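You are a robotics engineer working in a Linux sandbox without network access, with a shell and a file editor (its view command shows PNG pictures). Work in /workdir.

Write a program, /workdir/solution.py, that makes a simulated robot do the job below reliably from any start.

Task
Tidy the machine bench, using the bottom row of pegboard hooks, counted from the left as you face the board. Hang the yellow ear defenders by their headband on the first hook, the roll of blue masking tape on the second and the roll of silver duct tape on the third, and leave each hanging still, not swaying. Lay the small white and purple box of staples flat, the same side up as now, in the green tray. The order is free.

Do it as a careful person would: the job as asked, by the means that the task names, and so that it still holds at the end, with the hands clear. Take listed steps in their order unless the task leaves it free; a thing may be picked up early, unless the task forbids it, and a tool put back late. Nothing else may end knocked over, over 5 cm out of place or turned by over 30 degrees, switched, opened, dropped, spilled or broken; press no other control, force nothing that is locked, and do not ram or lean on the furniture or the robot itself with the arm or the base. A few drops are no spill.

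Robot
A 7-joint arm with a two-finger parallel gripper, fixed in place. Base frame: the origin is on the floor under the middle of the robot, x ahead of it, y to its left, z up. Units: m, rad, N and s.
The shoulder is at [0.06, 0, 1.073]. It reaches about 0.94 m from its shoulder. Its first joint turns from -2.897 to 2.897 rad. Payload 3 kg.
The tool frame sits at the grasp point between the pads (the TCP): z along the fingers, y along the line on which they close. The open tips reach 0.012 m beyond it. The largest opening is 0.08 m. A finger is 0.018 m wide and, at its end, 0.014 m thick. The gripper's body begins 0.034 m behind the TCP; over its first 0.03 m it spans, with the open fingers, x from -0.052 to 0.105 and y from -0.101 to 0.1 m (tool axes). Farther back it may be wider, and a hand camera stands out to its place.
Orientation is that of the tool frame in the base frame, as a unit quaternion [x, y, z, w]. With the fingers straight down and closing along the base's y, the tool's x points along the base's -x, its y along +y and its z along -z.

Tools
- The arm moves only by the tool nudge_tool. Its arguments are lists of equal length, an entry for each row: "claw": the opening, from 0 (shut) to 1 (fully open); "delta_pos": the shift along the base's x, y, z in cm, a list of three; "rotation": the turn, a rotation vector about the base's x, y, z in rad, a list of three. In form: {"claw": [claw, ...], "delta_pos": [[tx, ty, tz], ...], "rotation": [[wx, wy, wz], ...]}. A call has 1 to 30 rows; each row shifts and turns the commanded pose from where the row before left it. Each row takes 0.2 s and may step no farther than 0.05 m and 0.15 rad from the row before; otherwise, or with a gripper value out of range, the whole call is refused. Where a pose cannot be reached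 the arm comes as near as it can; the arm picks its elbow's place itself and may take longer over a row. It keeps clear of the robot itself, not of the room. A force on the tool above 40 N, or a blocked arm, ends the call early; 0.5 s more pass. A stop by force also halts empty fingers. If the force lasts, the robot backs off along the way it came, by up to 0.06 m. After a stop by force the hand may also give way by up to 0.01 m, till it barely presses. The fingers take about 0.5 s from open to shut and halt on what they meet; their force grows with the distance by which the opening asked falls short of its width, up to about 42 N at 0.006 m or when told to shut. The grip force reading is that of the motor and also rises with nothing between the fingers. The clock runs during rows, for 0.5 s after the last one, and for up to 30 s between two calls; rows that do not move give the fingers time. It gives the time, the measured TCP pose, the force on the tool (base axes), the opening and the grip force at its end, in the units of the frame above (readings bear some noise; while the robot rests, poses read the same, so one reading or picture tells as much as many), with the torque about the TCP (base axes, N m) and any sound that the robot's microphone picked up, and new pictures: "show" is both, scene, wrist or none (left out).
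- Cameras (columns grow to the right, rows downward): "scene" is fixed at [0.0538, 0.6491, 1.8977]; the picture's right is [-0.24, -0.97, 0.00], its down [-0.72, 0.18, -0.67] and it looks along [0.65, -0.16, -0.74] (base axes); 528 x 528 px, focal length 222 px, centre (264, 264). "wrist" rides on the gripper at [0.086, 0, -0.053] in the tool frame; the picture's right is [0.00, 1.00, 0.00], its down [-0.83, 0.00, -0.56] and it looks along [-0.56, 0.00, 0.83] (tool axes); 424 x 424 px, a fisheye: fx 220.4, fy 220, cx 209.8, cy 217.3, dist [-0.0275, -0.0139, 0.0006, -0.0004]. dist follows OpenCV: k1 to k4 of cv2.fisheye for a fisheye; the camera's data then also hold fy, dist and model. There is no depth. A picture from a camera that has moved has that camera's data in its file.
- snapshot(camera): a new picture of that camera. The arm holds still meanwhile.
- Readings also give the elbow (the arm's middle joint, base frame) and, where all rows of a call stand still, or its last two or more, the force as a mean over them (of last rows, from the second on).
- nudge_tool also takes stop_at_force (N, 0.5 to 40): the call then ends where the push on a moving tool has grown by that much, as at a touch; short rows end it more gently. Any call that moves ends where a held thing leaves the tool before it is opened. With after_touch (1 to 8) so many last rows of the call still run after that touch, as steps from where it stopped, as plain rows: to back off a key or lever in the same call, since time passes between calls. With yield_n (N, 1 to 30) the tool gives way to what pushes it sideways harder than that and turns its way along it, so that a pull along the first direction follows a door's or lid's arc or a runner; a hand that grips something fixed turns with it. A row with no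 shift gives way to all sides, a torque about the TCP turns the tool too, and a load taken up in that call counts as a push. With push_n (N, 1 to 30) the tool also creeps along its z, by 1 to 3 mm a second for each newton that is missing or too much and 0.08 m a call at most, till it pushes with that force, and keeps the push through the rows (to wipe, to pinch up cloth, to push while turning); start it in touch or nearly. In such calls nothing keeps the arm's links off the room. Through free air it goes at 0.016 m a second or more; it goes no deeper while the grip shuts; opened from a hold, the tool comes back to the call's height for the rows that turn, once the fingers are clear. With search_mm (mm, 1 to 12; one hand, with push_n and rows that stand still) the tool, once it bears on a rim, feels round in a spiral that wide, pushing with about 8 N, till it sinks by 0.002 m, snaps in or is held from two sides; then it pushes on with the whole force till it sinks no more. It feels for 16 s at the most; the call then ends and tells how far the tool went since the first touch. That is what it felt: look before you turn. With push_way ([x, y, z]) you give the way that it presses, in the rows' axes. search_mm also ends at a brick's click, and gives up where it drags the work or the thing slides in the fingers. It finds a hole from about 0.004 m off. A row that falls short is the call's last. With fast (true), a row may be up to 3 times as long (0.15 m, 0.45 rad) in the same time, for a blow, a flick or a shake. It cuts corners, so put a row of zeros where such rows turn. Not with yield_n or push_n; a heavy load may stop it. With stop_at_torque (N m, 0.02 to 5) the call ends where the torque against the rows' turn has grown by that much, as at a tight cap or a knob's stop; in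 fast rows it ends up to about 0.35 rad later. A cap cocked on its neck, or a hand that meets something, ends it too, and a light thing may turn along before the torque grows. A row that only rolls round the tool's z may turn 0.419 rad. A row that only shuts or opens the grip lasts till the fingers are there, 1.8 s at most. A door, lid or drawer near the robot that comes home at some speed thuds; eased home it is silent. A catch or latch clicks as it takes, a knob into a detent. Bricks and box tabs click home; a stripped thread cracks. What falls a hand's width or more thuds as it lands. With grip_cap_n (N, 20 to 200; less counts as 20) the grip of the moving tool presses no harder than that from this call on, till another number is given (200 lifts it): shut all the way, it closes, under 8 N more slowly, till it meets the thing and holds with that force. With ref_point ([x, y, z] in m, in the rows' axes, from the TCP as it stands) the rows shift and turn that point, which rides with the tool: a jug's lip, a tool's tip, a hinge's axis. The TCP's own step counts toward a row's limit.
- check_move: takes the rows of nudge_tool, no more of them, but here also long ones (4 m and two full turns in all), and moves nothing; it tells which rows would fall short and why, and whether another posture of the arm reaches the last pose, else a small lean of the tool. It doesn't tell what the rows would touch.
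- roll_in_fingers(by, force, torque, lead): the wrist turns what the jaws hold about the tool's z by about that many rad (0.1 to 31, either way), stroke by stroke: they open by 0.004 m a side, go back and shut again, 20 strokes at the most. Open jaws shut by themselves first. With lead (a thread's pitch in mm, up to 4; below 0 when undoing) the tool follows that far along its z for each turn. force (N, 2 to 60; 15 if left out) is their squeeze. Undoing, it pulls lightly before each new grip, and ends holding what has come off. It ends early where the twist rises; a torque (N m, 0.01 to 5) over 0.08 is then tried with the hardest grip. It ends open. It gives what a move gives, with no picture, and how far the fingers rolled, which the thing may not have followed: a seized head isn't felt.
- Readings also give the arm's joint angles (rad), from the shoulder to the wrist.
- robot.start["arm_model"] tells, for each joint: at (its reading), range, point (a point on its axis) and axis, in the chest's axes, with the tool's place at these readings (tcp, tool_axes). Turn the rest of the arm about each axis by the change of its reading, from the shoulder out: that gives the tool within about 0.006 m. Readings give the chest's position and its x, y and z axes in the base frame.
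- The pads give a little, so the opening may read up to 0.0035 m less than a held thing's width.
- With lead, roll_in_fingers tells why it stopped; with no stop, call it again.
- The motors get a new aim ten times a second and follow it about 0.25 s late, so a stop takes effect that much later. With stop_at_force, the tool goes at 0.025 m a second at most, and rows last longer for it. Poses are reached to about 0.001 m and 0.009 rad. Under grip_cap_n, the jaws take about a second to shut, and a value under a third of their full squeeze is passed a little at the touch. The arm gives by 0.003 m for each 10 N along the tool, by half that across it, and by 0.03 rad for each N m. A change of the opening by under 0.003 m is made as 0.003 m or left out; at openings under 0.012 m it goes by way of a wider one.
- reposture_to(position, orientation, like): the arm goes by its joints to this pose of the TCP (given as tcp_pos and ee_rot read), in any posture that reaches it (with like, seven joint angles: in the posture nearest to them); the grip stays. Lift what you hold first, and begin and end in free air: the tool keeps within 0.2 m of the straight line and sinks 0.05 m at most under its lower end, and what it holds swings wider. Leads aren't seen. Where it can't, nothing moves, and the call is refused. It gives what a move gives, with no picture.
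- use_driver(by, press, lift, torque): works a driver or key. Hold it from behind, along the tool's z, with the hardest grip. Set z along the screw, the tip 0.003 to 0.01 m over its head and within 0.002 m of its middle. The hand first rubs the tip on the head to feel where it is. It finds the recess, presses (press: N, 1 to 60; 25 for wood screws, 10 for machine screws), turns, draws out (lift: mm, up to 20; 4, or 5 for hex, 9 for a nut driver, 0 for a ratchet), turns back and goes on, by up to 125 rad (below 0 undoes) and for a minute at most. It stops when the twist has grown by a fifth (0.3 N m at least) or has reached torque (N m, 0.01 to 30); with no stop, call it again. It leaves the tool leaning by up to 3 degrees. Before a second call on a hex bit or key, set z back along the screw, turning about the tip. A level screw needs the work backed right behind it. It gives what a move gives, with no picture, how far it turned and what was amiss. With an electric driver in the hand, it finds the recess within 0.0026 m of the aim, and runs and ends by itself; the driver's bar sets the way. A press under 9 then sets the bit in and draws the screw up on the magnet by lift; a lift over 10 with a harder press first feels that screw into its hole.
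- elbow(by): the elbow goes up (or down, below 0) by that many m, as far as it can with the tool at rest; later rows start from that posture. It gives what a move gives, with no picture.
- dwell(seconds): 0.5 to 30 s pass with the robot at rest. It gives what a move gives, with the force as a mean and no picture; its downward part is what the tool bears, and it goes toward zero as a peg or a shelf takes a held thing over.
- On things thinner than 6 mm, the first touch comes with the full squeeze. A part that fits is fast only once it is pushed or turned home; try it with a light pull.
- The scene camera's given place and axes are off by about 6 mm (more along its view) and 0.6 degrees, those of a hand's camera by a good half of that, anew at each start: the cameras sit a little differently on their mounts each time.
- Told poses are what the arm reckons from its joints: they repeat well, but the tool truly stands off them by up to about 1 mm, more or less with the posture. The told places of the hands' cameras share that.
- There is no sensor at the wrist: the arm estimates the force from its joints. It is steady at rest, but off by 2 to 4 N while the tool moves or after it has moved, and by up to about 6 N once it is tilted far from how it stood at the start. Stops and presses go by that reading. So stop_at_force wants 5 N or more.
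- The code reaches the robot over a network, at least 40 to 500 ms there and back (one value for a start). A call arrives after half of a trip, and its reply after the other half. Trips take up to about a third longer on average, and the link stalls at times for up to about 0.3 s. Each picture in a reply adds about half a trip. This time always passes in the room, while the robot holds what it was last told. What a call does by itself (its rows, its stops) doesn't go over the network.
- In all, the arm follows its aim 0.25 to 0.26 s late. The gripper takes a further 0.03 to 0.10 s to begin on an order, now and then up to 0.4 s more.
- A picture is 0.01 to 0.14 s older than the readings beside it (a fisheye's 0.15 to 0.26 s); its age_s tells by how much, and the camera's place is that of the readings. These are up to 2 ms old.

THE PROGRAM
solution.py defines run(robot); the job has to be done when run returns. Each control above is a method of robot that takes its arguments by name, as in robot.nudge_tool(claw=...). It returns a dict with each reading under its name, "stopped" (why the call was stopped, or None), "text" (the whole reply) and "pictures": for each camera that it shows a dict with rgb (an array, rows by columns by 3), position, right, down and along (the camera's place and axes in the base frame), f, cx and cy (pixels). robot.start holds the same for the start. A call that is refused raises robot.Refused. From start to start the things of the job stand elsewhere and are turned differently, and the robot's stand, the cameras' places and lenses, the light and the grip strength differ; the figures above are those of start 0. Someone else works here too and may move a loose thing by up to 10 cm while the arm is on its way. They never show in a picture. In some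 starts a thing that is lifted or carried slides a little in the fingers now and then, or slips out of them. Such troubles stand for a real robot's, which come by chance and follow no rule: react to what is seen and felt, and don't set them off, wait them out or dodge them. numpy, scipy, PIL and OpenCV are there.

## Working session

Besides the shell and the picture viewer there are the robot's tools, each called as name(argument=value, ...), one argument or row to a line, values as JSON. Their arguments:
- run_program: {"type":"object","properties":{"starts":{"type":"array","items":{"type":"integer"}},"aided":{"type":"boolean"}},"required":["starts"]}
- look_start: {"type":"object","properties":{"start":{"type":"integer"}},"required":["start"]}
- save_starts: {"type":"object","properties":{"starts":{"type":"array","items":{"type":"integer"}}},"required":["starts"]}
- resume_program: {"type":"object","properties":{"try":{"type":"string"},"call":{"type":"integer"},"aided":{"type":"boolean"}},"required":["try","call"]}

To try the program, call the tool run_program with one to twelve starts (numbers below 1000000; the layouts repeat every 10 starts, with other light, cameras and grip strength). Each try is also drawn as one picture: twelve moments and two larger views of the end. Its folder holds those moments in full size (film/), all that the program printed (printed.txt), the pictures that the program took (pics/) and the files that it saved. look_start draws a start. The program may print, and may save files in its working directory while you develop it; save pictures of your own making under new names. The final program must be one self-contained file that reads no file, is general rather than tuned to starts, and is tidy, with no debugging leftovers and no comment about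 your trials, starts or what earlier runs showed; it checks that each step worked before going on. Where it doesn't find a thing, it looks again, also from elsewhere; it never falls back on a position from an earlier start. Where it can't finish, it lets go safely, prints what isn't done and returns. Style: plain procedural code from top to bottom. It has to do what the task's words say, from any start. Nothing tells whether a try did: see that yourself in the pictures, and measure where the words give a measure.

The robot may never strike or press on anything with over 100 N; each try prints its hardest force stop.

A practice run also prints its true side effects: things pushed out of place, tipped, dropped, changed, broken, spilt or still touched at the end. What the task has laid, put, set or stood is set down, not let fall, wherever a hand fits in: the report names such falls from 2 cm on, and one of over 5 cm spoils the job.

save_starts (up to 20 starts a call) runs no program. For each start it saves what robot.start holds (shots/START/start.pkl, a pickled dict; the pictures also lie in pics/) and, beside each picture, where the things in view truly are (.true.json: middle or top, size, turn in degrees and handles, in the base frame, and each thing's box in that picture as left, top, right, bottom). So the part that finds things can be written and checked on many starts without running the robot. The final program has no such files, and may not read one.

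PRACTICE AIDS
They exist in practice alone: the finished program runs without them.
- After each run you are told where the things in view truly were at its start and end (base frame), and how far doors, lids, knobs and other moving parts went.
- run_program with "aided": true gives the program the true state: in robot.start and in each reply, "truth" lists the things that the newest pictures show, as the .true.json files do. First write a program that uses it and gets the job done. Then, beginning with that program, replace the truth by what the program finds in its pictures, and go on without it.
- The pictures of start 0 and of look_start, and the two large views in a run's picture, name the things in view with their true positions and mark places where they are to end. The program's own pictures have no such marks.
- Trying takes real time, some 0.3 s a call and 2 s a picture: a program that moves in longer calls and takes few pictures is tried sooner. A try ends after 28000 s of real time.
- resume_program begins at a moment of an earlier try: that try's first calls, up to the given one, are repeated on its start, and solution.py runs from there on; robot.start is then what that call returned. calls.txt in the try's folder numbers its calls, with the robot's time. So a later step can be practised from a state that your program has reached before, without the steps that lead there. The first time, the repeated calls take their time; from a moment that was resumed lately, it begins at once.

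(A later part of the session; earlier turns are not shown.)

```bash
cd /workdir/runs; grep -v "settle" 015_start19/debug.txt | cut -c1-220
```

```text
#1 t2 nudge [0.4161 0.0502 1.3451] q [0.13, -0.52, 0.01, 1.87, 0.0, 1.79, 0.13] F [1.1, 0.0, 0.8] w 0.08 
reposture refused [0.34, -0.8, -0.02, 2.25, -0.04, 0.79, 0.03] it found no way there; nothing moved
#2 t3 nudge [0.4457 0.0751 1.3597] q [0.16, -0.61, 0.03, 2.0, 0.01, 1.46, 0.08] F [-0.3, -0.6, -0.2] w 0.08 
#3 t5 reposture [0.34, -0.8, -0.02, 2.25, -0.04, 0.79, 0.03] [0.4614 0.1241 1.4194] q [0.33, -0.8, -0.02, 2.25, -0.04, 0.79, 0.03] F [-0.3, -0.4, -0.9] w 0.08 
#4 t6 nudge pic [0.461  0.1241 1.4205] q [0.33, -0.8, -0.02, 2.25, -0.04, 0.79, 0.03] F [-1.0, -0.7, 0.1] w 0.08 
board_plane 249 [ 0.891 -0.006  0.51 ]
#5 t8 reposture [0.05, -0.8, -0.04, 2.25, -0.06, 0.79, 0.04] [ 0.4801 -0.0028  1.4205] q [0.06, -0.8, -0.04, 2.25, -0.05, 0.79, 0.04] F [-0.8, 0.8, 0.0] w 0.08 
#6 t8 nudge pic [ 0.4801 -0.0027  1.4205] q [0.06, -0.8, -0.04, 2.25, -0.05, 0.79, 0.04] F [-0.9, 0.2, 0.7] w 0.08 
board_plane 235 [0.884 0.002 0.494]
  route 0 gap 0.16
#7 t10 reposture [0.24, -0.46, -0.0, 1.93, -0.31, 0.71, 0.37] [-0.3004 -0.3797  1.4706] q [0.23, -0.46, 0.01, 1.92, -0.3, 0.71, 0.37] F [-0.6, 0.1, -0.1] w 0.08 
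#8 t11 nudge pic [-0.3004 -0.3799  1.4702] q [0.23, -0.46, 0.01, 1.93, -0.3, 0.71, 0.36] F [-0.4, 0.3, 0.2] w 0.08 
  route 0 gap 0.127
#9 t14 reposture [0.29, -0.35, 0.0, 1.92, -1.86, 0.3, -1.29] [-0.2699 -0.3002  1.47  ] q [0.27, -0.35, 0.01, 1.92, -1.87, 0.3, -1.28] F [-1.8, 0.0, 3.2] w 0.08 
#10 t15 nudge pic [-0.2699 -0.3002  1.47  ] q [0.27, -0.35, 0.01, 1.92, -1.87, 0.3, -1.28] F [-2.0, -0.4, 3.1] w 0.08 
  route 0 gap 0.044
#11 t17 reposture [0.3, 0.03, -0.0, 1.41, -2.39, -0.07, -0.75] [-0.1997 -0.2196  1.4694] q [0.37, 0.03, -0.06, 1.41, -2.44, -0.07, -0.7] F [-2.1, 0.1, 0.6] w 0.08 
#12 t18 nudge pic [-0.2    -0.22    1.4698] q [0.37, 0.03, -0.06, 1.41, -2.44, -0.07, -0.7] F [-2.5, 0.1, 0.9] w 0.08 
  route 0 gap 0.042
#13 t20 reposture [-0.01, -0.22, -0.0, 1.8, -1.87, 0.3, -1.28] [-0.1994 -0.469   1.4696] q [0.02, -0.22, -0.03, 1.8, -1.88, 0.31, -1.28] F [-3.9, -0.5, -0.1] w 0.08 
#14 t22 nudge pic [-0.2002 -0.47    1.4696] q [0.02, -0.22, -0.03, 1.81, -1.88, 0.31, -1.27] F [-3.7, -0.7, 0.2] w 0.08 
calibrate [-0.65  0.1   1.26  0.39  0.41  0.01  0.69 -0.1 ] [[0.9, -0.3], [-0.2, 0.4], [0.1, 0.2], [-1.2, 0.5], [0.5, -0.9]] [ 0.     -0.0005  0.0006]
calibrate [ 0.13  0.04  1.03  0.64 -0.28 -0.09  0.73 -0.11] [[0.2, 0.2], [0.3, -0.1], [-0.2, -0.1], [-0.1, 0.2], [-0.2, -0.2]] [ 0.     -0.0017  0.0014]
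shanks [-0.0688  1.5082 -0.3222  1.5081 -0.5527  1.5084] 0.033878524
  route 0 gap 0.044
#15 t27 reposture [-0.16, -0.43, -0.0, 2.22, -0.04, 1.63, -0.16] [-0.4601 -0.5597  1.1699] q [-0.13, -0.43, -0.03, 2.22, -0.05, 1.63, -0.15] F [-1.1, -0.4, 0.3] w 0.08 
#16 t28 nudge pic [-0.46   -0.5601  1.17  ] q [-0.13, -0.43, -0.03, 2.22, -0.05, 1.63, -0.15] F [-1.2, -0.2, 0.6] w 0.08 
  route 0 gap 0.131
#17 t30 reposture [0.43, -0.32, -0.0, 2.12, 0.12, 1.59, 0.42] [-0.4601 -0.3001  1.1698] q [0.41, -0.32, 0.02, 2.12, 0.12, 1.59, 0.42] F [-0.5, 0.2, -0.6] w 0.08 
#18 t30 nudge pic [-0.4601 -0.3002  1.1699] q [0.41, -0.32, 0.02, 2.12, 0.12, 1.59, 0.42] F [-0.6, -0.1, -0.6] w 0.08 
  route 0 gap 0.031
#19 t33 reposture [0.34, 0.32, 0.0, 1.34, 0.09, 1.74, 0.35] [-0.26   -0.2702  1.1703] q [0.35, 0.32, -0.01, 1.34, 0.1, 1.74, 0.35] F [-0.2, -1.0, 0.2] w 0.08 
#20 t34 nudge pic [-0.2601 -0.27    1.1702] q [0.36, 0.32, -0.01, 1.34, 0.1, 1.74, 0.35] F [-0.1, -1.3, 0.3] w 0.08 
  route 0 gap 0.019
#21 t36 reposture [-0.07, 0.19, 0.01, 1.53, -0.02, 1.7, -0.06] [-0.2596 -0.5295  1.1701] q [-0.05, 0.19, -0.01, 1.53, -0.02, 1.7, -0.06] F [-0.9, -0.4, -1.0] w 0.08 
#22 t37 nudge pic [-0.2599 -0.5302  1.1703] q [-0.05, 0.19, -0.01, 1.53, -0.02, 1.7, -0.06] F [-0.2, -0.5, -1.0] w 0.08 
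  label 3.51
  survey {'ear defenders': np.float32(0.8), 'duct tape': np.float32(0.87), 'masking tape': np.float32(0.79), 'staple box': np.float32(0.94), 'tray': np.float32(0.95)}
  cheapest 2.37 tool x [ 0.9079  0.3691 -0.1987] z [-0.184  -0.0748 -0.9801] at [-0.2068 -0.615   0.9332]
  route 0 gap 0.005
#23 t54 reposture [-0.62, 0.33, 0.53, 1.62, -0.26, 1.42, -3.57] [-0.2205 -0.6154  1.0827] q [-0.6, 0.32, 0.5, 1.62, -0.26, 1.42, -3.57] F [-1.3, 0.1, 1.2] w 0.08 
#24 t56 nudge [-0.2205 -0.6153  1.0827] q [-0.6, 0.32, 0.5, 1.62, -0.26, 1.42, -3.57] F [-1.2, 0.2, 1.0] w 0.062 
#25 t56 nudge pic [-0.2205 -0.6153  1.0827] q [-0.6, 0.32, 0.5, 1.62, -0.26, 1.42, -3.57] F [-1.1, 0.3, 1.0] w 0.062 
#26 t61 nudge [-0.1915 -0.6106  0.9871] q [-0.56, 0.49, 0.48, 1.63, -0.33, 1.26, -3.53] F [-1.0, -1.0, 1.2] w 0.062 
#27 t62 nudge pic [-0.1919 -0.6104  0.9879] q [-0.56, 0.49, 0.48, 1.63, -0.33, 1.26, -3.52] F [-0.9, -1.0, 1.2] w 0.062 
#28 t66 nudge [-0.2022 -0.6153  0.9329] q [-0.56, 0.53, 0.46, 1.72, -0.36, 1.14, -3.5] F [-0.7, -0.9, 0.6] w 0.062 
#29 t67 nudge [-0.2021 -0.615   0.9331] q [-0.56, 0.52, 0.46, 1.73, -0.36, 1.14, -3.5] F [-1.1, -1.0, 0.3] w 0.0507 
#30 t70 nudge [-0.2193 -0.6153  1.0823] q [-0.6, 0.33, 0.5, 1.62, -0.25, 1.42, -3.59] F [-0.4, -0.4, -3.9] w 0.0507 
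#31 t73 nudge [-0.2933 -0.5452  1.2908] q [-0.56, 0.09, 0.53, 1.38, -0.13, 1.87, -3.6] F [-0.9, -1.4, -2.4] w 0.0507 
  route 1 gap 0.0
#32 t77 reposture [0.08, 0.02, 0.19, 1.51, -0.88, 1.22, -2.54] [-0.1787 -0.4474  1.3832] q [-0.39, 0.03, 0.68, 1.51, -0.9, 1.23, -2.53] F [-2.9, -0.8, -3.9] w 0.0514 
#33 t79 reposture [0.66, 0.16, -0.09, 1.46, -1.64, 0.57, -1.48] [-0.1761 -0.1184  1.4249] q [0.63, 0.16, -0.05, 1.46, -1.64, 0.57, -1.48] F [-2.4, 0.0, -2.5] w 0.0514 
#34 t80 nudge pic [-0.1761 -0.1179  1.4249] q [0.63, 0.16, -0.05, 1.46, -1.64, 0.58, -1.48] F [-2.3, -0.1, -2.4] w 0.0514 
  in hand ear defenders [0.64 0.74] shift [-0.0026  0.0004  0.0041] turn [ 0.      0.0813 -0.    ]
#35 t81 nudge [-0.1777 -0.1181  1.4292] q [0.61, 0.16, -0.03, 1.44, -1.47, 0.58, -1.63] F [-2.6, -0.5, -2.0] w 0.0514 
#36 t87 nudge [-0.0715 -0.1124  1.4076] q [0.52, 0.55, -0.03, 0.98, -1.3, 0.51, -1.82] F [-2.4, 0.8, -0.8] w 0.0514 
#37 t88 nudge [-0.0719 -0.1125  1.3991] q [0.53, 0.53, -0.04, 1.01, -1.32, 0.5, -1.78] F [-2.6, 0.0, -0.1] w 0.0513 stopped in row 6: the force on the tool changed by as much as was asked; the commanded pos
  seated [-0.0007  0.0003  0.0038]
#38 t90 nudge [-0.0719 -0.1124  1.3991] q [0.52, 0.53, -0.04, 1.01, -1.32, 0.5, -1.79] F [-1.7, 0.1, -0.2] w 0.0653 
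#39 t92 nudge [-0.1207 -0.1119  1.4029] q [0.59, 0.35, -0.07, 1.26, -1.44, 0.52, -1.66] F [-1.3, -1.4, 2.1] w 0.0653 
#40 t93 nudge [-0.221  -0.1127  1.4019] q [0.68, 0.05, -0.04, 1.63, -1.58, 0.63, -1.5] F [-3.0, 0.1, 0.3] w 0.0653 
#41 t94 nudge pic [-0.2212 -0.1125  1.4024] q [0.68, 0.05, -0.04, 1.63, -1.57, 0.64, -1.51] F [-3.3, -0.6, 1.1] w 0.0653 
  hanging ear defenders 0.72 [0.003 0.004 0.002] [ 0.0716  0.03   -0.101 ]
#42 t95 nudge pic [-0.2211 -0.1125  1.4024] q [0.68, 0.05, -0.04, 1.63, -1.57, 0.64, -1.51] F [-3.4, -0.4, 1.2] w 0.0653 
  hanging ear defenders 0.7 [0.0035 0.004  0.0015] [ 0.0633  0.0295 -0.1011]
#43 t96 nudge pic [-0.2211 -0.1125  1.4024] q [0.68, 0.05, -0.04, 1.63, -1.57, 0.64, -1.51] F [-3.4, -0.4, 1.2] w 0.0653 
  hanging ear defenders 0.7 [0.0035 0.004  0.0015] [ 0.0633  0.0295 -0.1011]
DONE ear defenders
  cheapest 2.29 tool x [ 0.5   -0.866  0.   ] z [ 0.  0. -1.] at [-0.5219 -0.5266  0.918 ]
  route 0 gap 0.031
#44 t106 reposture [-0.1, -0.82, -0.01, 2.79, -0.01, 1.17, -2.2] [-0.5225 -0.5266  1.0678] q [-0.07, -0.83, -0.04, 2.8, -0.04, 1.17, -2.18] F [0.1, 0.4, -0.1] w 0.0653 
#45 t107 nudge [-0.5223 -0.5266  1.0677] q [-0.07, -0.83, -0.04, 2.8, -0.04, 1.17, -2.18] F [0.3, 0.6, -0.2] w 0.0423 
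#46 t108 nudge pic [-0.5223 -0.5266  1.0677] q [-0.07, -0.83, -0.04, 2.8, -0.04, 1.17, -2.18] F [0.3, 0.6, 0.1] w 0.0423 
#47 t113 nudge [-0.5216 -0.5262  0.9734] q [-0.06, -0.67, -0.07, 2.96, -0.05, 0.86, -2.17] F [-0.5, -1.4, 1.0] w 0.0423 
#48 t113 nudge pic [-0.5217 -0.5262  0.9735] q [-0.06, -0.67, -0.07, 2.96, -0.05, 0.86, -2.17] F [-0.7, -1.4, 1.3] w 0.0423 
#49 t117 nudge [-0.5215 -0.5276  0.9182] q [-0.06, -0.5, -0.08, 3.02, -0.08, 0.62, -2.16] F [-1.5, -0.9, -0.6] w 0.0423 
#50 t118 nudge [-0.5216 -0.5275  0.9182] q [-0.06, -0.5, -0.08, 3.02, -0.08, 0.62, -2.16] F [-1.5, -0.1, -0.7] w 0.0204 
#51 t121 nudge [-0.5222 -0.5279  1.0681] q [-0.07, -0.83, -0.05, 2.79, -0.04, 1.17, -2.19] F [-0.2, -1.1, -1.0] w 0.0204 
#52 t124 nudge [-0.3789 -0.4962  1.2938] q [-0.02, -0.34, 0.01, 1.86, 0.01, 1.62, -2.11] F [-1.0, -0.4, -3.4] w 0.0204 
  route 1 gap 0.002
#53 t130 reposture [0.09, -0.28, -0.09, 1.89, 0.04, 0.72, -2.68] [-0.2277 -0.4951  1.385 ] q [0.1, -0.28, -0.09, 1.89, 0.04, 0.72, -2.67] F [-1.1, -1.1, -1.8] w 0.0204 
#54 t132 reposture [0.24, -0.12, -0.22, 1.87, 0.08, -0.18, -3.24] [-0.1742 -0.5046  1.497 ] q [0.22, -0.12, -0.23, 1.87, -0.02, -0.17, -3.15] F [-3.2, -0.5, -2.8] w 0.0204 
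#55 t132 nudge pic [-0.1741 -0.5051  1.4974] q [0.23, -0.12, -0.24, 1.87, -0.02, -0.18, -3.15] F [-2.6, 0.2, -2.6] w 0.0204 
  in hand duct tape [0.68 0.73] shift [ 0.     -0.0004  0.0015] turn [ 0.     -0.0063  0.    ]
#56 t133 nudge [-0.1749 -0.5056  1.4963] q [0.23, -0.13, -0.24, 1.88, -0.02, -0.18, -3.15] F [-1.1, 0.6, -2.1] w 0.0204 
#57 t141 nudge [-0.0618 -0.5098  1.4754] q [2.52, -0.34, -2.53, 1.3, -1.16, -0.05, -2.18] F [-1.6, -0.1, 0.0] w 0.0204 
#58 t143 nudge [-0.062  -0.5099  1.4649] q [2.41, -0.38, -2.39, 1.29, -1.39, -0.02, -2.0] F [-2.4, 0.1, -0.6] w 0.0204 stopped in row 6: the force on the tool changed by as much as was asked; the commanded pos
  seated [-0.0003  0.0004  0.0018]
#59 t144 nudge [-0.0619 -0.5099  1.4649] q [2.42, -0.38, -2.39, 1.28, -1.39, -0.02, -2.0] F [-2.2, 0.3, 0.4] w 0.0344 
#60 t146 nudge [-0.1115 -0.5103  1.464 ] q [2.22, -0.2, -2.31, 1.44, -1.64, -0.1, -1.65] F [-2.3, 1.0, 0.9] w 0.0344 
#61 t149 nudge [-0.2205 -0.5096  1.4641] q [0.31, -0.18, -0.36, 1.57, -2.82, -0.17, -0.39] F [-1.0, -0.1, 0.8] w 0.0344 
#62 t150 nudge pic [-0.2202 -0.5094  1.4639] q [0.31, -0.18, -0.37, 1.57, -2.82, -0.17, -0.39] F [-0.5, 0.3, 1.0] w 0.0344 
  hanging duct tape 0.88 [-0.001 -0.001  0.   ] [ 0.      0.     -0.0333]
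#63 t151 nudge pic [-0.2202 -0.5094  1.4639] q [0.31, -0.18, -0.37, 1.57, -2.82, -0.17, -0.39] F [-0.4, 0.3, 0.8] w 0.0344 
  hanging duct tape 0.88 [-0.001  -0.001   0.0005] [ 0.      0.     -0.0417]
#64 t152 nudge pic [-0.2202 -0.5094  1.4639] q [0.31, -0.18, -0.37, 1.57, -2.82, -0.17, -0.39] F [-0.4, 0.4, 0.7] w 0.0344 
  hanging duct tape 0.88 [-0.001  -0.001   0.0005] [ 0.      0.     -0.0417]
DONE duct tape
  cheapest 1.39 tool x [ 0.2588 -0.9659  0.    ] z [ 0.  0. -1.] at [-0.5056 -0.353   0.8965]
  route 0 gap 0.009
#65 t160 reposture [0.41, -0.63, 0.01, 2.73, 0.01, 1.04, -1.42] [-0.506  -0.353   1.0465] q [0.42, -0.63, 0.0, 2.73, 0.0, 1.04, -1.42] F [-0.5, -0.8, -0.6] w 0.0344 
#66 t162 nudge [-0.506  -0.353   1.0465] q [0.42, -0.63, 0.0, 2.73, 0.0, 1.04, -1.42] F [-0.3, -0.5, -0.8] w 0.0423 
#67 t162 nudge pic [-0.506  -0.353   1.0466] q [0.42, -0.63, 0.0, 2.73, 0.0, 1.04, -1.42] F [-0.3, -0.8, -0.7] w 0.0423 
#68 t167 nudge [-0.5051 -0.3527  0.9512] q [0.42, -0.44, -0.0, 2.87, 0.0, 0.71, -1.42] F [-0.2, -1.4, 1.5] w 0.0423 
#69 t168 nudge pic [-0.5052 -0.3528  0.9513] q [0.42, -0.44, -0.0, 2.87, 0.0, 0.72, -1.42] F [-0.5, -1.5, 1.3] w 0.0423 
#70 t171 nudge [-0.5055 -0.3534  0.8966] q [0.42, -0.27, -0.0, 2.91, -0.0, 0.5, -1.4] F [-2.3, 0.8, -0.2] w 0.0423 
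#71 t173 nudge [-0.5056 -0.3535  0.8963] q [0.42, -0.27, -0.0, 2.91, -0.0, 0.5, -1.41] F [-2.0, 0.4, 0.1] w 0.0162 
#72 t175 nudge [-0.5059 -0.3525  1.0467] q [0.43, -0.63, -0.0, 2.73, -0.01, 1.03, -1.4] F [-0.5, -0.8, -1.7] w 0.0161 
#73 t179 nudge [-0.3741 -0.3681  1.2845] q [0.39, -0.29, -0.1, 1.83, -0.03, 1.59, -1.53] F [-1.0, -0.4, -2.7] w 0.0161 
  route 0 gap 0.015
#74 t184 reposture [0.32, 0.01, -0.04, 1.53, -1.44, 0.28, -1.71] [-0.1641 -0.2773  1.4973] q [0.36, 0.0, -0.08, 1.53, -1.43, 0.28, -1.71] F [-3.0, -0.5, 0.0] w 0.0159 
#75 t185 nudge pic [-0.1642 -0.2772  1.4974] q [0.36, 0.0, -0.08, 1.53, -1.43, 0.28, -1.71] F [-2.7, -0.6, -0.2] w 0.0159 
  in hand masking tape [0.9  0.93] shift [-0.0019  0.0004  0.0015] turn [ 0.     -0.0063 -0.    ]
#76 t186 nudge [-0.1641 -0.2772  1.4971] q [0.36, 0.0, -0.08, 1.53, -1.45, 0.28, -1.7] F [-3.2, -0.4, 0.1] w 0.0159 
#77 t192 nudge [-0.0348 -0.2816  1.4752] q [0.25, 0.47, -0.04, 1.0, -1.12, 0.23, -2.02] F [-3.0, -0.4, 0.0] w 0.0159 
#78 t194 nudge [-0.0352 -0.2816  1.4659] q [0.27, 0.46, -0.08, 1.03, -1.17, 0.22, -1.95] F [-2.7, -0.9, 1.8] w 0.0161 stopped in row 6: the force on the tool changed by as much as was asked; the commanded pos
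  seated [-0.0004  0.0004  0.0029]
#79 t196 nudge [-0.0352 -0.2816  1.4659] q [0.27, 0.46, -0.07, 1.03, -1.17, 0.22, -1.95] F [-2.9, -0.8, 1.8] w 0.0301 
#80 t198 nudge [-0.0846 -0.2815  1.4654] q [0.35, 0.26, -0.14, 1.29, -1.39, 0.21, -1.72] F [0.1, 0.5, 1.2] w 0.0301 
#81 t199 nudge [-0.2203 -0.2813  1.466 ] q [0.43, -0.18, -0.1, 1.78, -1.67, 0.33, -1.49] F [-2.7, -0.2, 0.8] w 0.0301 
#82 t200 nudge pic [-0.2198 -0.2813  1.4658] q [0.43, -0.18, -0.1, 1.78, -1.66, 0.33, -1.49] F [-2.4, -0.3, 0.2] w 0.0301 
  hanging masking tape 0.85 [-0.0005  0.      0.    ] [ 0.      0.     -0.0667]
#83 t201 nudge pic [-0.2198 -0.2813  1.4657] q [0.43, -0.18, -0.1, 1.78, -1.66, 0.33, -1.49] F [-2.2, -0.3, 0.3] w 0.0301 
  hanging masking tape 0.85 [-0.0005  0.      0.    ] [ 0.      0.     -0.0667]
#84 t202 nudge pic [-0.2198 -0.2813  1.4657] q [0.43, -0.18, -0.1, 1.78, -1.66, 0.33, -1.49] F [-2.5, -0.3, 0.4] w 0.0301 
  hanging masking tape 0.85 [-0.0005  0.      0.    ] [ 0.      0.     -0.0667]
DONE masking tape
  cheapest 9.25 tool x [-0.0548  0.8759  0.4794] z [-0.0299  0.4785 -0.8776] at [-0.2994 -0.2438  0.8975]
  route 0 gap 0.008
#85 t207 reposture [0.35, 0.05, -0.02, 2.12, 0.62, 0.92, 1.47] [-0.2995 -0.2441  1.0471] q [0.41, 0.06, -0.08, 2.12, 0.62, 0.92, 1.47] F [-0.5, -1.0, 1.5] w 0.0301 
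#86 t209 nudge [-0.2995 -0.2441  1.0471] q [0.41, 0.06, -0.08, 2.12, 0.62, 0.92, 1.47] F [-0.6, -1.0, 1.4] w 0.0551 
#87 t209 nudge pic [-0.2995 -0.2441  1.0471] q [0.41, 0.06, -0.08, 2.12, 0.62, 0.92, 1.47] F [-0.5, -0.9, 1.5] w 0.0551 
  label 3.91
#88 t214 nudge [-0.2962 -0.2703  0.9461] q [0.38, 0.2, -0.07, 2.19, 0.75, 0.78, 1.25] F [-0.8, -0.9, 1.5] w 0.0551 
#89 t215 nudge pic [-0.2962 -0.2701  0.9464] q [0.38, 0.2, -0.07, 2.19, 0.75, 0.78, 1.25] F [-1.1, -0.8, 1.5] w 0.0551 
  label 12.18
#90 t218 nudge [-0.2978 -0.2435  0.8976] q [0.33, 0.31, 0.04, 2.18, 0.81, 0.66, 1.21] F [-1.2, -0.6, 0.8] w 0.0551 
#91 t220 nudge [-0.2979 -0.2435  0.8975] q [0.33, 0.31, 0.04, 2.18, 0.81, 0.66, 1.21] F [-1.9, -1.2, 0.3] w 0.0399 
#92 t223 nudge [-0.2987 -0.244   1.0471] q [0.32, 0.06, 0.01, 2.12, 0.62, 0.93, 1.46] F [0.1, 0.3, -0.3] w 0.0399 
  cheapest 10.31 tool x [0.8776 0.     0.4794] z [ 0.4794  0.     -0.8776] at [-0.4939 -0.835   0.9455]
  route 2 gap -0.008
#93 t228 nudge [-0.3005 -0.2447  1.181 ] q [0.32, -0.15, 0.02, 2.09, 0.62, 0.93, 1.46] F [-1.8, 0.8, -0.2] w 0.0399 
#94 t235 nudge [-0.3705 -0.7514  1.2007] q [-0.26, -0.41, -0.3, 2.32, 0.31, 0.74, 1.92] F [0.1, 4.9, -1.2] w 0.0399 stopped in row 30: the force on the tool passed its limit at 53 N (the readings are from a
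TROUBLE the arm was stopped on its way: stopped in row 30: the force on the tool passed its limit at 53 N (the readings are from after the stop); the commanded pose is now the measured one
#95 t236 nudge [-0.3985 -0.7517  1.2417] q [-0.3, -0.5, -0.29, 2.29, 0.27, 0.87, 1.95] F [-1.2, 0.2, -1.5] w 0.0399 
  route 0 gap 0.005
#96 t243 nudge [-0.2727 -0.3353  1.0851] q [0.16, -0.03, 0.01, 2.14, 0.57, 0.93, 1.54] F [0.6, -0.1, -2.2] w 0.0399 
#97 t245 nudge [-0.298  -0.2449  1.0481] q [0.24, 0.06, 0.09, 2.12, 0.62, 0.93, 1.46] F [0.1, -1.2, -0.4] w 0.0399 
#98 t251 nudge [-0.2959 -0.257   0.9084] q [0.23, 0.29, 0.11, 2.18, 0.74, 0.69, 1.24] F [-2.5, -0.6, 1.2] w 0.0398 
#99 t253 nudge [-0.2963 -0.2526  0.8974] q [0.23, 0.31, 0.12, 2.18, 0.77, 0.66, 1.22] F [-1.8, -0.2, 3.3] w 0.0398 stopped in row 5: the force on the tool changed by as much as was asked; the commanded pos
#100 t254 nudge [-0.2965 -0.2534  0.8975] q [0.23, 0.31, 0.12, 2.18, 0.77, 0.67, 1.22] F [-1.5, 0.3, 2.4] w 0.0598 
#101 t257 nudge [-0.2986 -0.2436  1.0472] q [0.24, 0.06, 0.1, 2.11, 0.6, 0.92, 1.47] F [-0.5, -1.1, 0.8] w 0.0598 
  route 0 gap 0.007
#102 t260 reposture [-0.16, -0.43, -0.0, 2.22, -0.04, 1.63, -0.16] [-0.4599 -0.5604  1.1704] q [-0.16, -0.43, -0.0, 2.22, -0.04, 1.63, -0.16] F [-1.7, 0.2, -1.3] w 0.0598 
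#103 t261 nudge pic [-0.4597 -0.5603  1.1702] q [-0.16, -0.43, -0.0, 2.22, -0.04, 1.63, -0.16] F [-1.6, 0.3, -1.3] w 0.0598 
  route 0 gap 0.131
#104 t263 reposture [0.43, -0.32, -0.0, 2.12, 0.12, 1.59, 0.42] [-0.4604 -0.2991  1.1696] q [0.41, -0.32, 0.02, 2.12, 0.12, 1.59, 0.42] F [-0.5, -1.2, -1.3] w 0.0598 
#105 t264 nudge pic [-0.46   -0.3     1.1694] q [0.41, -0.32, 0.02, 2.12, 0.12, 1.59, 0.42] F [0.0, -1.5, -1.8] w 0.0598 
  route 0 gap 0.031
#106 t266 reposture [0.34, 0.32, 0.0, 1.34, 0.09, 1.74, 0.35] [-0.2601 -0.2699  1.1701] q [0.35, 0.32, -0.01, 1.34, 0.1, 1.74, 0.35] F [-1.4, -1.2, -0.8] w 0.0598 
#107 t267 nudge pic [-0.2602 -0.2698  1.1701] q [0.35, 0.32, -0.01, 1.35, 0.1, 1.74, 0.35] F [-1.5, -1.2, -0.8] w 0.0598 
  route 0 gap 0.018
#108 t269 reposture [-0.07, 0.19, 0.01, 1.53, -0.02, 1.7, -0.06] [-0.2593 -0.5294  1.1705] q [-0.05, 0.19, -0.01, 1.53, -0.01, 1.7, -0.06] F [-0.7, -2.9, -1.8] w 0.0598 
#109 t271 nudge pic [-0.2598 -0.5299  1.1704] q [-0.05, 0.19, -0.01, 1.53, -0.01, 1.7, -0.06] F [-1.0, -2.1, -1.7] w 0.0598 
  label 3.26
  survey {'staple box': np.float32(0.94), 'tray': np.float32(0.95)}
  cheapest 6.62 tool x [-0.0763  0.8743  0.4794] z [-0.0417  0.4776 -0.8776] at [-0.2969 -0.2529  0.8975]
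  route 0 gap 0.008
#110 t275 reposture [0.33, 0.06, -0.01, 2.11, 0.61, 0.95, 1.44] [-0.2968 -0.2527  1.0474] q [0.18, 0.06, 0.14, 2.11, 0.6, 0.94, 1.44] F [-0.7, -0.7, 2.0] w 0.0598 
#111 t276 nudge [-0.2968 -0.2529  1.0475] q [0.18, 0.06, 0.14, 2.11, 0.6, 0.94, 1.44] F [-0.7, -0.9, 2.0] w 0.0548 
#112 t277 nudge pic [-0.2968 -0.2529  1.0475] q [0.18, 0.06, 0.14, 2.11, 0.6, 0.94, 1.44] F [-0.8, -0.8, 2.0] w 0.0548 
  label 3.7
#113 t282 nudge [-0.2942 -0.2789  0.9458] q [0.16, 0.2, 0.13, 2.19, 0.7, 0.77, 1.26] F [0.1, -0.5, 1.1] w 0.0548 
#114 t283 nudge pic [-0.2941 -0.2789  0.9456] q [0.16, 0.2, 0.13, 2.19, 0.69, 0.77, 1.26] F [0.4, -0.5, 1.0] w 0.0548 
  label 12.2
#115 t286 nudge [-0.2967 -0.2521  0.8977] q [0.19, 0.32, 0.17, 2.18, 0.75, 0.67, 1.22] F [0.0, -0.2, 0.0] w 0.0548 
#116 t288 nudge [-0.2965 -0.2523  0.8977] q [0.19, 0.32, 0.17, 2.18, 0.75, 0.67, 1.22] F [0.4, 0.6, 0.0] w 0.0398 
#117 t290 nudge [-0.2957 -0.2524  1.0478] q [0.18, 0.06, 0.13, 2.11, 0.6, 0.94, 1.44] F [0.2, -1.0, -1.1] w 0.0398 
  cheapest 10.31 tool x [0.8776 0.     0.4794] z [ 0.4794  0.     -0.8776] at [-0.4942 -0.8346  0.9455]
  route 2 gap -0.004
#118 t295 nudge [-0.2982 -0.2534  1.1787] q [0.18, -0.16, 0.13, 2.09, 0.61, 0.94, 1.44] F [-0.5, -1.3, -1.8] w 0.0398 
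#119 t301 nudge [-0.3683 -0.7511  1.2017] q [-0.38, -0.39, -0.19, 2.31, 0.38, 0.75, 1.89] F [0.3, 2.2, -3.2] w 0.0398 stopped in row 30: the force on the tool passed its limit at 40 N (the readings are from a
TROUBLE the arm was stopped on its way: stopped in row 30: the force on the tool passed its limit at 40 N (the readings are from after the stop); the commanded pose is now the measured one
#120 t303 nudge [-0.3948 -0.7506  1.2419] q [-0.41, -0.47, -0.2, 2.28, 0.34, 0.88, 1.92] F [0.0, 3.5, -1.8] w 0.0398 
  route 0 gap 0.005
#121 t310 nudge [-0.2742 -0.3448  1.0842] q [0.05, -0.04, 0.1, 2.15, 0.59, 0.94, 1.51] F [-1.6, 0.3, 0.3] w 0.0398 
#122 t311 nudge [-0.2981 -0.2553  1.049 ] q [0.13, 0.05, 0.18, 2.12, 0.62, 0.94, 1.44] F [0.1, -2.1, -0.4] w 0.0398 
#123 t318 nudge [-0.294  -0.2676  0.9092] q [0.13, 0.29, 0.2, 2.19, 0.72, 0.69, 1.23] F [-0.4, -1.0, -0.9] w 0.0398 
#124 t319 nudge [-0.2949 -0.263   0.8974] q [0.13, 0.31, 0.2, 2.18, 0.73, 0.67, 1.22] F [-0.8, 0.4, 1.9] w 0.0398 stopped in row 4: the force on the tool changed by as much as was asked; the commanded pos
#125 t321 nudge [-0.2939 -0.2637  0.8976] q [0.13, 0.31, 0.2, 2.18, 0.73, 0.67, 1.22] F [-0.9, 0.5, 1.4] w 0.0598 
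#126 t324 nudge [-0.2971 -0.2529  1.0472] q [0.14, 0.06, 0.18, 2.11, 0.6, 0.95, 1.44] F [-0.5, 0.1, -0.8] w 0.0598 
  route 0 gap 0.007
#127 t327 reposture [-0.16, -0.43, -0.0, 2.22, -0.04, 1.63, -0.16] [-0.46   -0.5601  1.1698] q [-0.14, -0.43, -0.02, 2.22, -0.05, 1.63, -0.15] F [-0.1, 0.3, -1.3] w 0.0598 
#128 t328 nudge pic [-0.4598 -0.5598  1.1698] q [-0.14, -0.43, -0.01, 2.22, -0.05, 1.63, -0.15] F [-0.3, 0.3, -1.0] w 0.0598 
  route 0 gap 0.131
#129 t329 reposture [0.43, -0.32, -0.0, 2.12, 0.12, 1.59, 0.42] [-0.4602 -0.2998  1.1697] q [0.41, -0.32, 0.02, 2.12, 0.12, 1.59, 0.42] F [-0.1, -3.1, -1.0] w 0.0598 
#130 t330 nudge pic [-0.4599 -0.3002  1.17  ] q [0.41, -0.32, 0.02, 2.12, 0.12, 1.6, 0.41] F [0.1, -2.4, -0.5] w 0.0598 
  route 0 gap 0.031
#131 t332 reposture [0.34, 0.32, 0.0, 1.34, 0.09, 1.74, 0.35] [-0.2597 -0.27    1.17  ] q [0.36, 0.33, -0.01, 1.34, 0.1, 1.74, 0.34] F [-2.2, -1.7, -0.9] w 0.0598 
#132 t333 nudge pic [-0.26   -0.2697  1.1698] q [0.36, 0.33, -0.01, 1.34, 0.1, 1.74, 0.34] F [-2.1, -1.8, -0.3] w 0.0598 
  route 0 gap 0.018
#133 t335 reposture [-0.07, 0.19, 0.01, 1.53, -0.02, 1.7, -0.06] [-0.2599 -0.5307  1.1697] q [-0.06, 0.19, -0.0, 1.53, -0.02, 1.7, -0.06] F [-1.3, -0.7, 0.0] w 0.0598 
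#134 t336 nudge pic [-0.2598 -0.5303  1.1697] q [-0.06, 0.19, -0.0, 1.53, -0.02, 1.7, -0.06] F [-0.4, -0.3, -0.4] w 0.0598 
  label 3.46
  survey {'staple box': np.float32(0.93), 'tray': np.float32(0.95)}
  cheapest 5.04 tool x [-0.0709  0.9434  0.324 ] z [-0.0243  0.3231 -0.946 ] at [-0.2954 -0.2634  0.8975]
  route 0 gap 0.008
#135 t341 reposture [0.36, 0.05, -0.03, 2.1, 0.4, 0.94, 1.6] [-0.2952 -0.2635  1.0474] q [0.21, 0.05, 0.13, 2.1, 0.38, 0.94, 1.61] F [-0.2, -0.6, -0.6] w 0.0598 
#136 t342 nudge [-0.2954 -0.2634  1.0472] q [0.21, 0.05, 0.13, 2.1, 0.38, 0.94, 1.61] F [-0.7, -1.1, 0.0] w 0.0548 
#137 t343 nudge pic [-0.2954 -0.2634  1.0472] q [0.21, 0.05, 0.13, 2.1, 0.38, 0.94, 1.61] F [-0.6, -1.0, 0.1] w 0.0548 
  label 4.09
#138 t348 nudge [-0.2922 -0.2807  0.9495] q [0.19, 0.19, 0.13, 2.18, 0.45, 0.74, 1.46] F [-1.0, -1.6, -0.2] w 0.0548 
#139 t349 nudge pic [-0.2922 -0.2807  0.9497] q [0.19, 0.19, 0.13, 2.18, 0.45, 0.74, 1.46] F [-1.0, -1.5, 0.0] w 0.0548 
  label 12.63
#140 t352 nudge [-0.2945 -0.2628  0.8973] q [0.22, 0.3, 0.15, 2.19, 0.48, 0.62, 1.46] F [-1.6, -0.4, 0.3] w 0.0548 
#141 t354 nudge [-0.2945 -0.2627  0.897 ] q [0.22, 0.3, 0.15, 2.18, 0.48, 0.62, 1.46] F [-1.7, -0.7, 0.4] w 0.0399 
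#142 t357 nudge [-0.2938 -0.2626  1.0479] q [0.21, 0.06, 0.13, 2.09, 0.39, 0.94, 1.6] F [0.0, -0.1, -1.9] w 0.0399 
  cheapest 7.18 tool x [0.9038 0.2796 0.324 ] z [ 0.3096  0.0958 -0.946 ] at [-0.4933 -0.8259  0.9455]
  route 2 gap -0.006
#143 t363 nudge [-0.3228 -0.2716  1.2838] q [0.2, -0.34, 0.12, 2.06, 0.42, 0.96, 1.58] F [-1.1, -0.3, -0.7] w 0.0399 
#144 t369 nudge [-0.4029 -0.7769  1.2867] q [-0.35, -0.48, -0.27, 2.17, 0.18, 0.92, 1.87] F [-1.3, -0.3, -2.1] w 0.0399 
#145 t371 nudge [-0.4745 -0.8494  1.287 ] q [-0.47, -0.51, -0.34, 2.18, 0.13, 0.93, 1.92] F [-1.5, 1.3, -1.8] w 0.0399 
#146 t374 nudge [-0.4932 -0.8266  1.0951] q [-0.48, -0.36, -0.39, 2.42, 0.2, 0.92, 1.88] F [-0.5, 0.7, -0.3] w 0.0399 
#147 t375 nudge pic [-0.4933 -0.8268  1.0955] q [-0.48, -0.36, -0.38, 2.42, 0.2, 0.92, 1.88] F [-0.5, 0.6, -0.5] w 0.0399 
  in hand staple box [0.64 0.56] shift [-0.0007  0.003   0.0015] turn [ 0. -0. -0.]
#148 t376 nudge pic [-0.4933 -0.8268  1.0955] q [-0.48, -0.36, -0.38, 2.42, 0.2, 0.92, 1.88] F [-0.5, 0.7, -0.4] w 0.0399 
  cheapest 6.79 tool x [0.9038 0.2796 0.324 ] z [ 0.3096  0.0958 -0.946 ] at [-0.4937 -0.824   0.9455]
  route 0 gap 0.005
#149 t380 nudge [-0.494  -0.8243  1.0955] q [-0.48, -0.36, -0.39, 2.41, 0.21, 0.95, 1.88] F [-0.3, 1.0, -0.4] w 0.0399 
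#150 t386 nudge [-0.4935 -0.8241  0.9578] q [-0.4, -0.13, -0.45, 2.57, 0.44, 0.6, 1.63] F [-1.0, -0.8, -0.4] w 0.0398 
#151 t388 nudge [-0.4933 -0.8243  0.9454] q [-0.39, -0.09, -0.46, 2.57, 0.49, 0.57, 1.58] F [-1.6, -0.1, 2.1] w 0.0398 stopped in row 6: the force on the tool changed by as much as was asked; the commanded pos
  set down True [ 0.0003 -0.0003 -0.0001]
#152 t390 nudge [-0.4933 -0.8243  0.9453] q [-0.39, -0.09, -0.46, 2.57, 0.49, 0.57, 1.58] F [-1.3, -0.1, 1.6] w 0.0558 
#153 t392 nudge [-0.4941 -0.8236  1.096 ] q [-0.49, -0.36, -0.37, 2.42, 0.21, 0.94, 1.87] F [-1.7, -1.4, -0.3] w 0.0558 
#154 t393 nudge pic [-0.4941 -0.8236  1.0959] q [-0.49, -0.36, -0.37, 2.42, 0.22, 0.94, 1.87] F [-1.8, -1.6, -0.1] w 0.0558 
  label 3.62
DONE staple box
  route 1 gap -0.003
#155 t396 reposture [-0.84, -0.55, 0.0, 2.05, 0.22, 0.94, 1.87] [-0.4778 -0.8357  1.3953] q [-0.84, -0.55, -0.0, 2.05, 0.22, 0.94, 1.87] F [-1.4, -1.1, 0.1] w 0.0558 
#156 t400 reposture [0.37, -0.39, 0.01, 1.86, -0.46, 0.77, 0.56] [-0.3004 -0.3205  1.4706] q [0.35, -0.39, 0.03, 1.86, -0.45, 0.76, 0.55] F [-1.4, -0.2, -0.2] w 0.0558 
#157 t401 nudge pic [-0.3003 -0.3204  1.4704] q [0.35, -0.39, 0.03, 1.86, -0.45, 0.76, 0.55] F [-1.6, -0.4, -0.2] w 0.0558 
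  hanging ear defenders 0.72 [0.     0.     0.0005] [-0.0065  0.0252 -0.1665]
#158 t402 nudge pic [-0.3003 -0.3204  1.4704] q [0.35, -0.39, 0.03, 1.86, -0.45, 0.76, 0.55] F [-1.2, -0.3, 0.0] w 0.0558 
  hanging masking tape 0.79 [0.0045 0.0005 0.002 ] [ 0.      0.     -0.0667]
#159 t403 nudge pic [-0.3003 -0.3204  1.4704] q [0.35, -0.39, 0.03, 1.86, -0.45, 0.76, 0.55] F [-1.4, -0.3, -0.2] w 0.0558 
  hanging duct tape 0.86 [0.     0.     0.0015] [0.     0.     0.0083]
```

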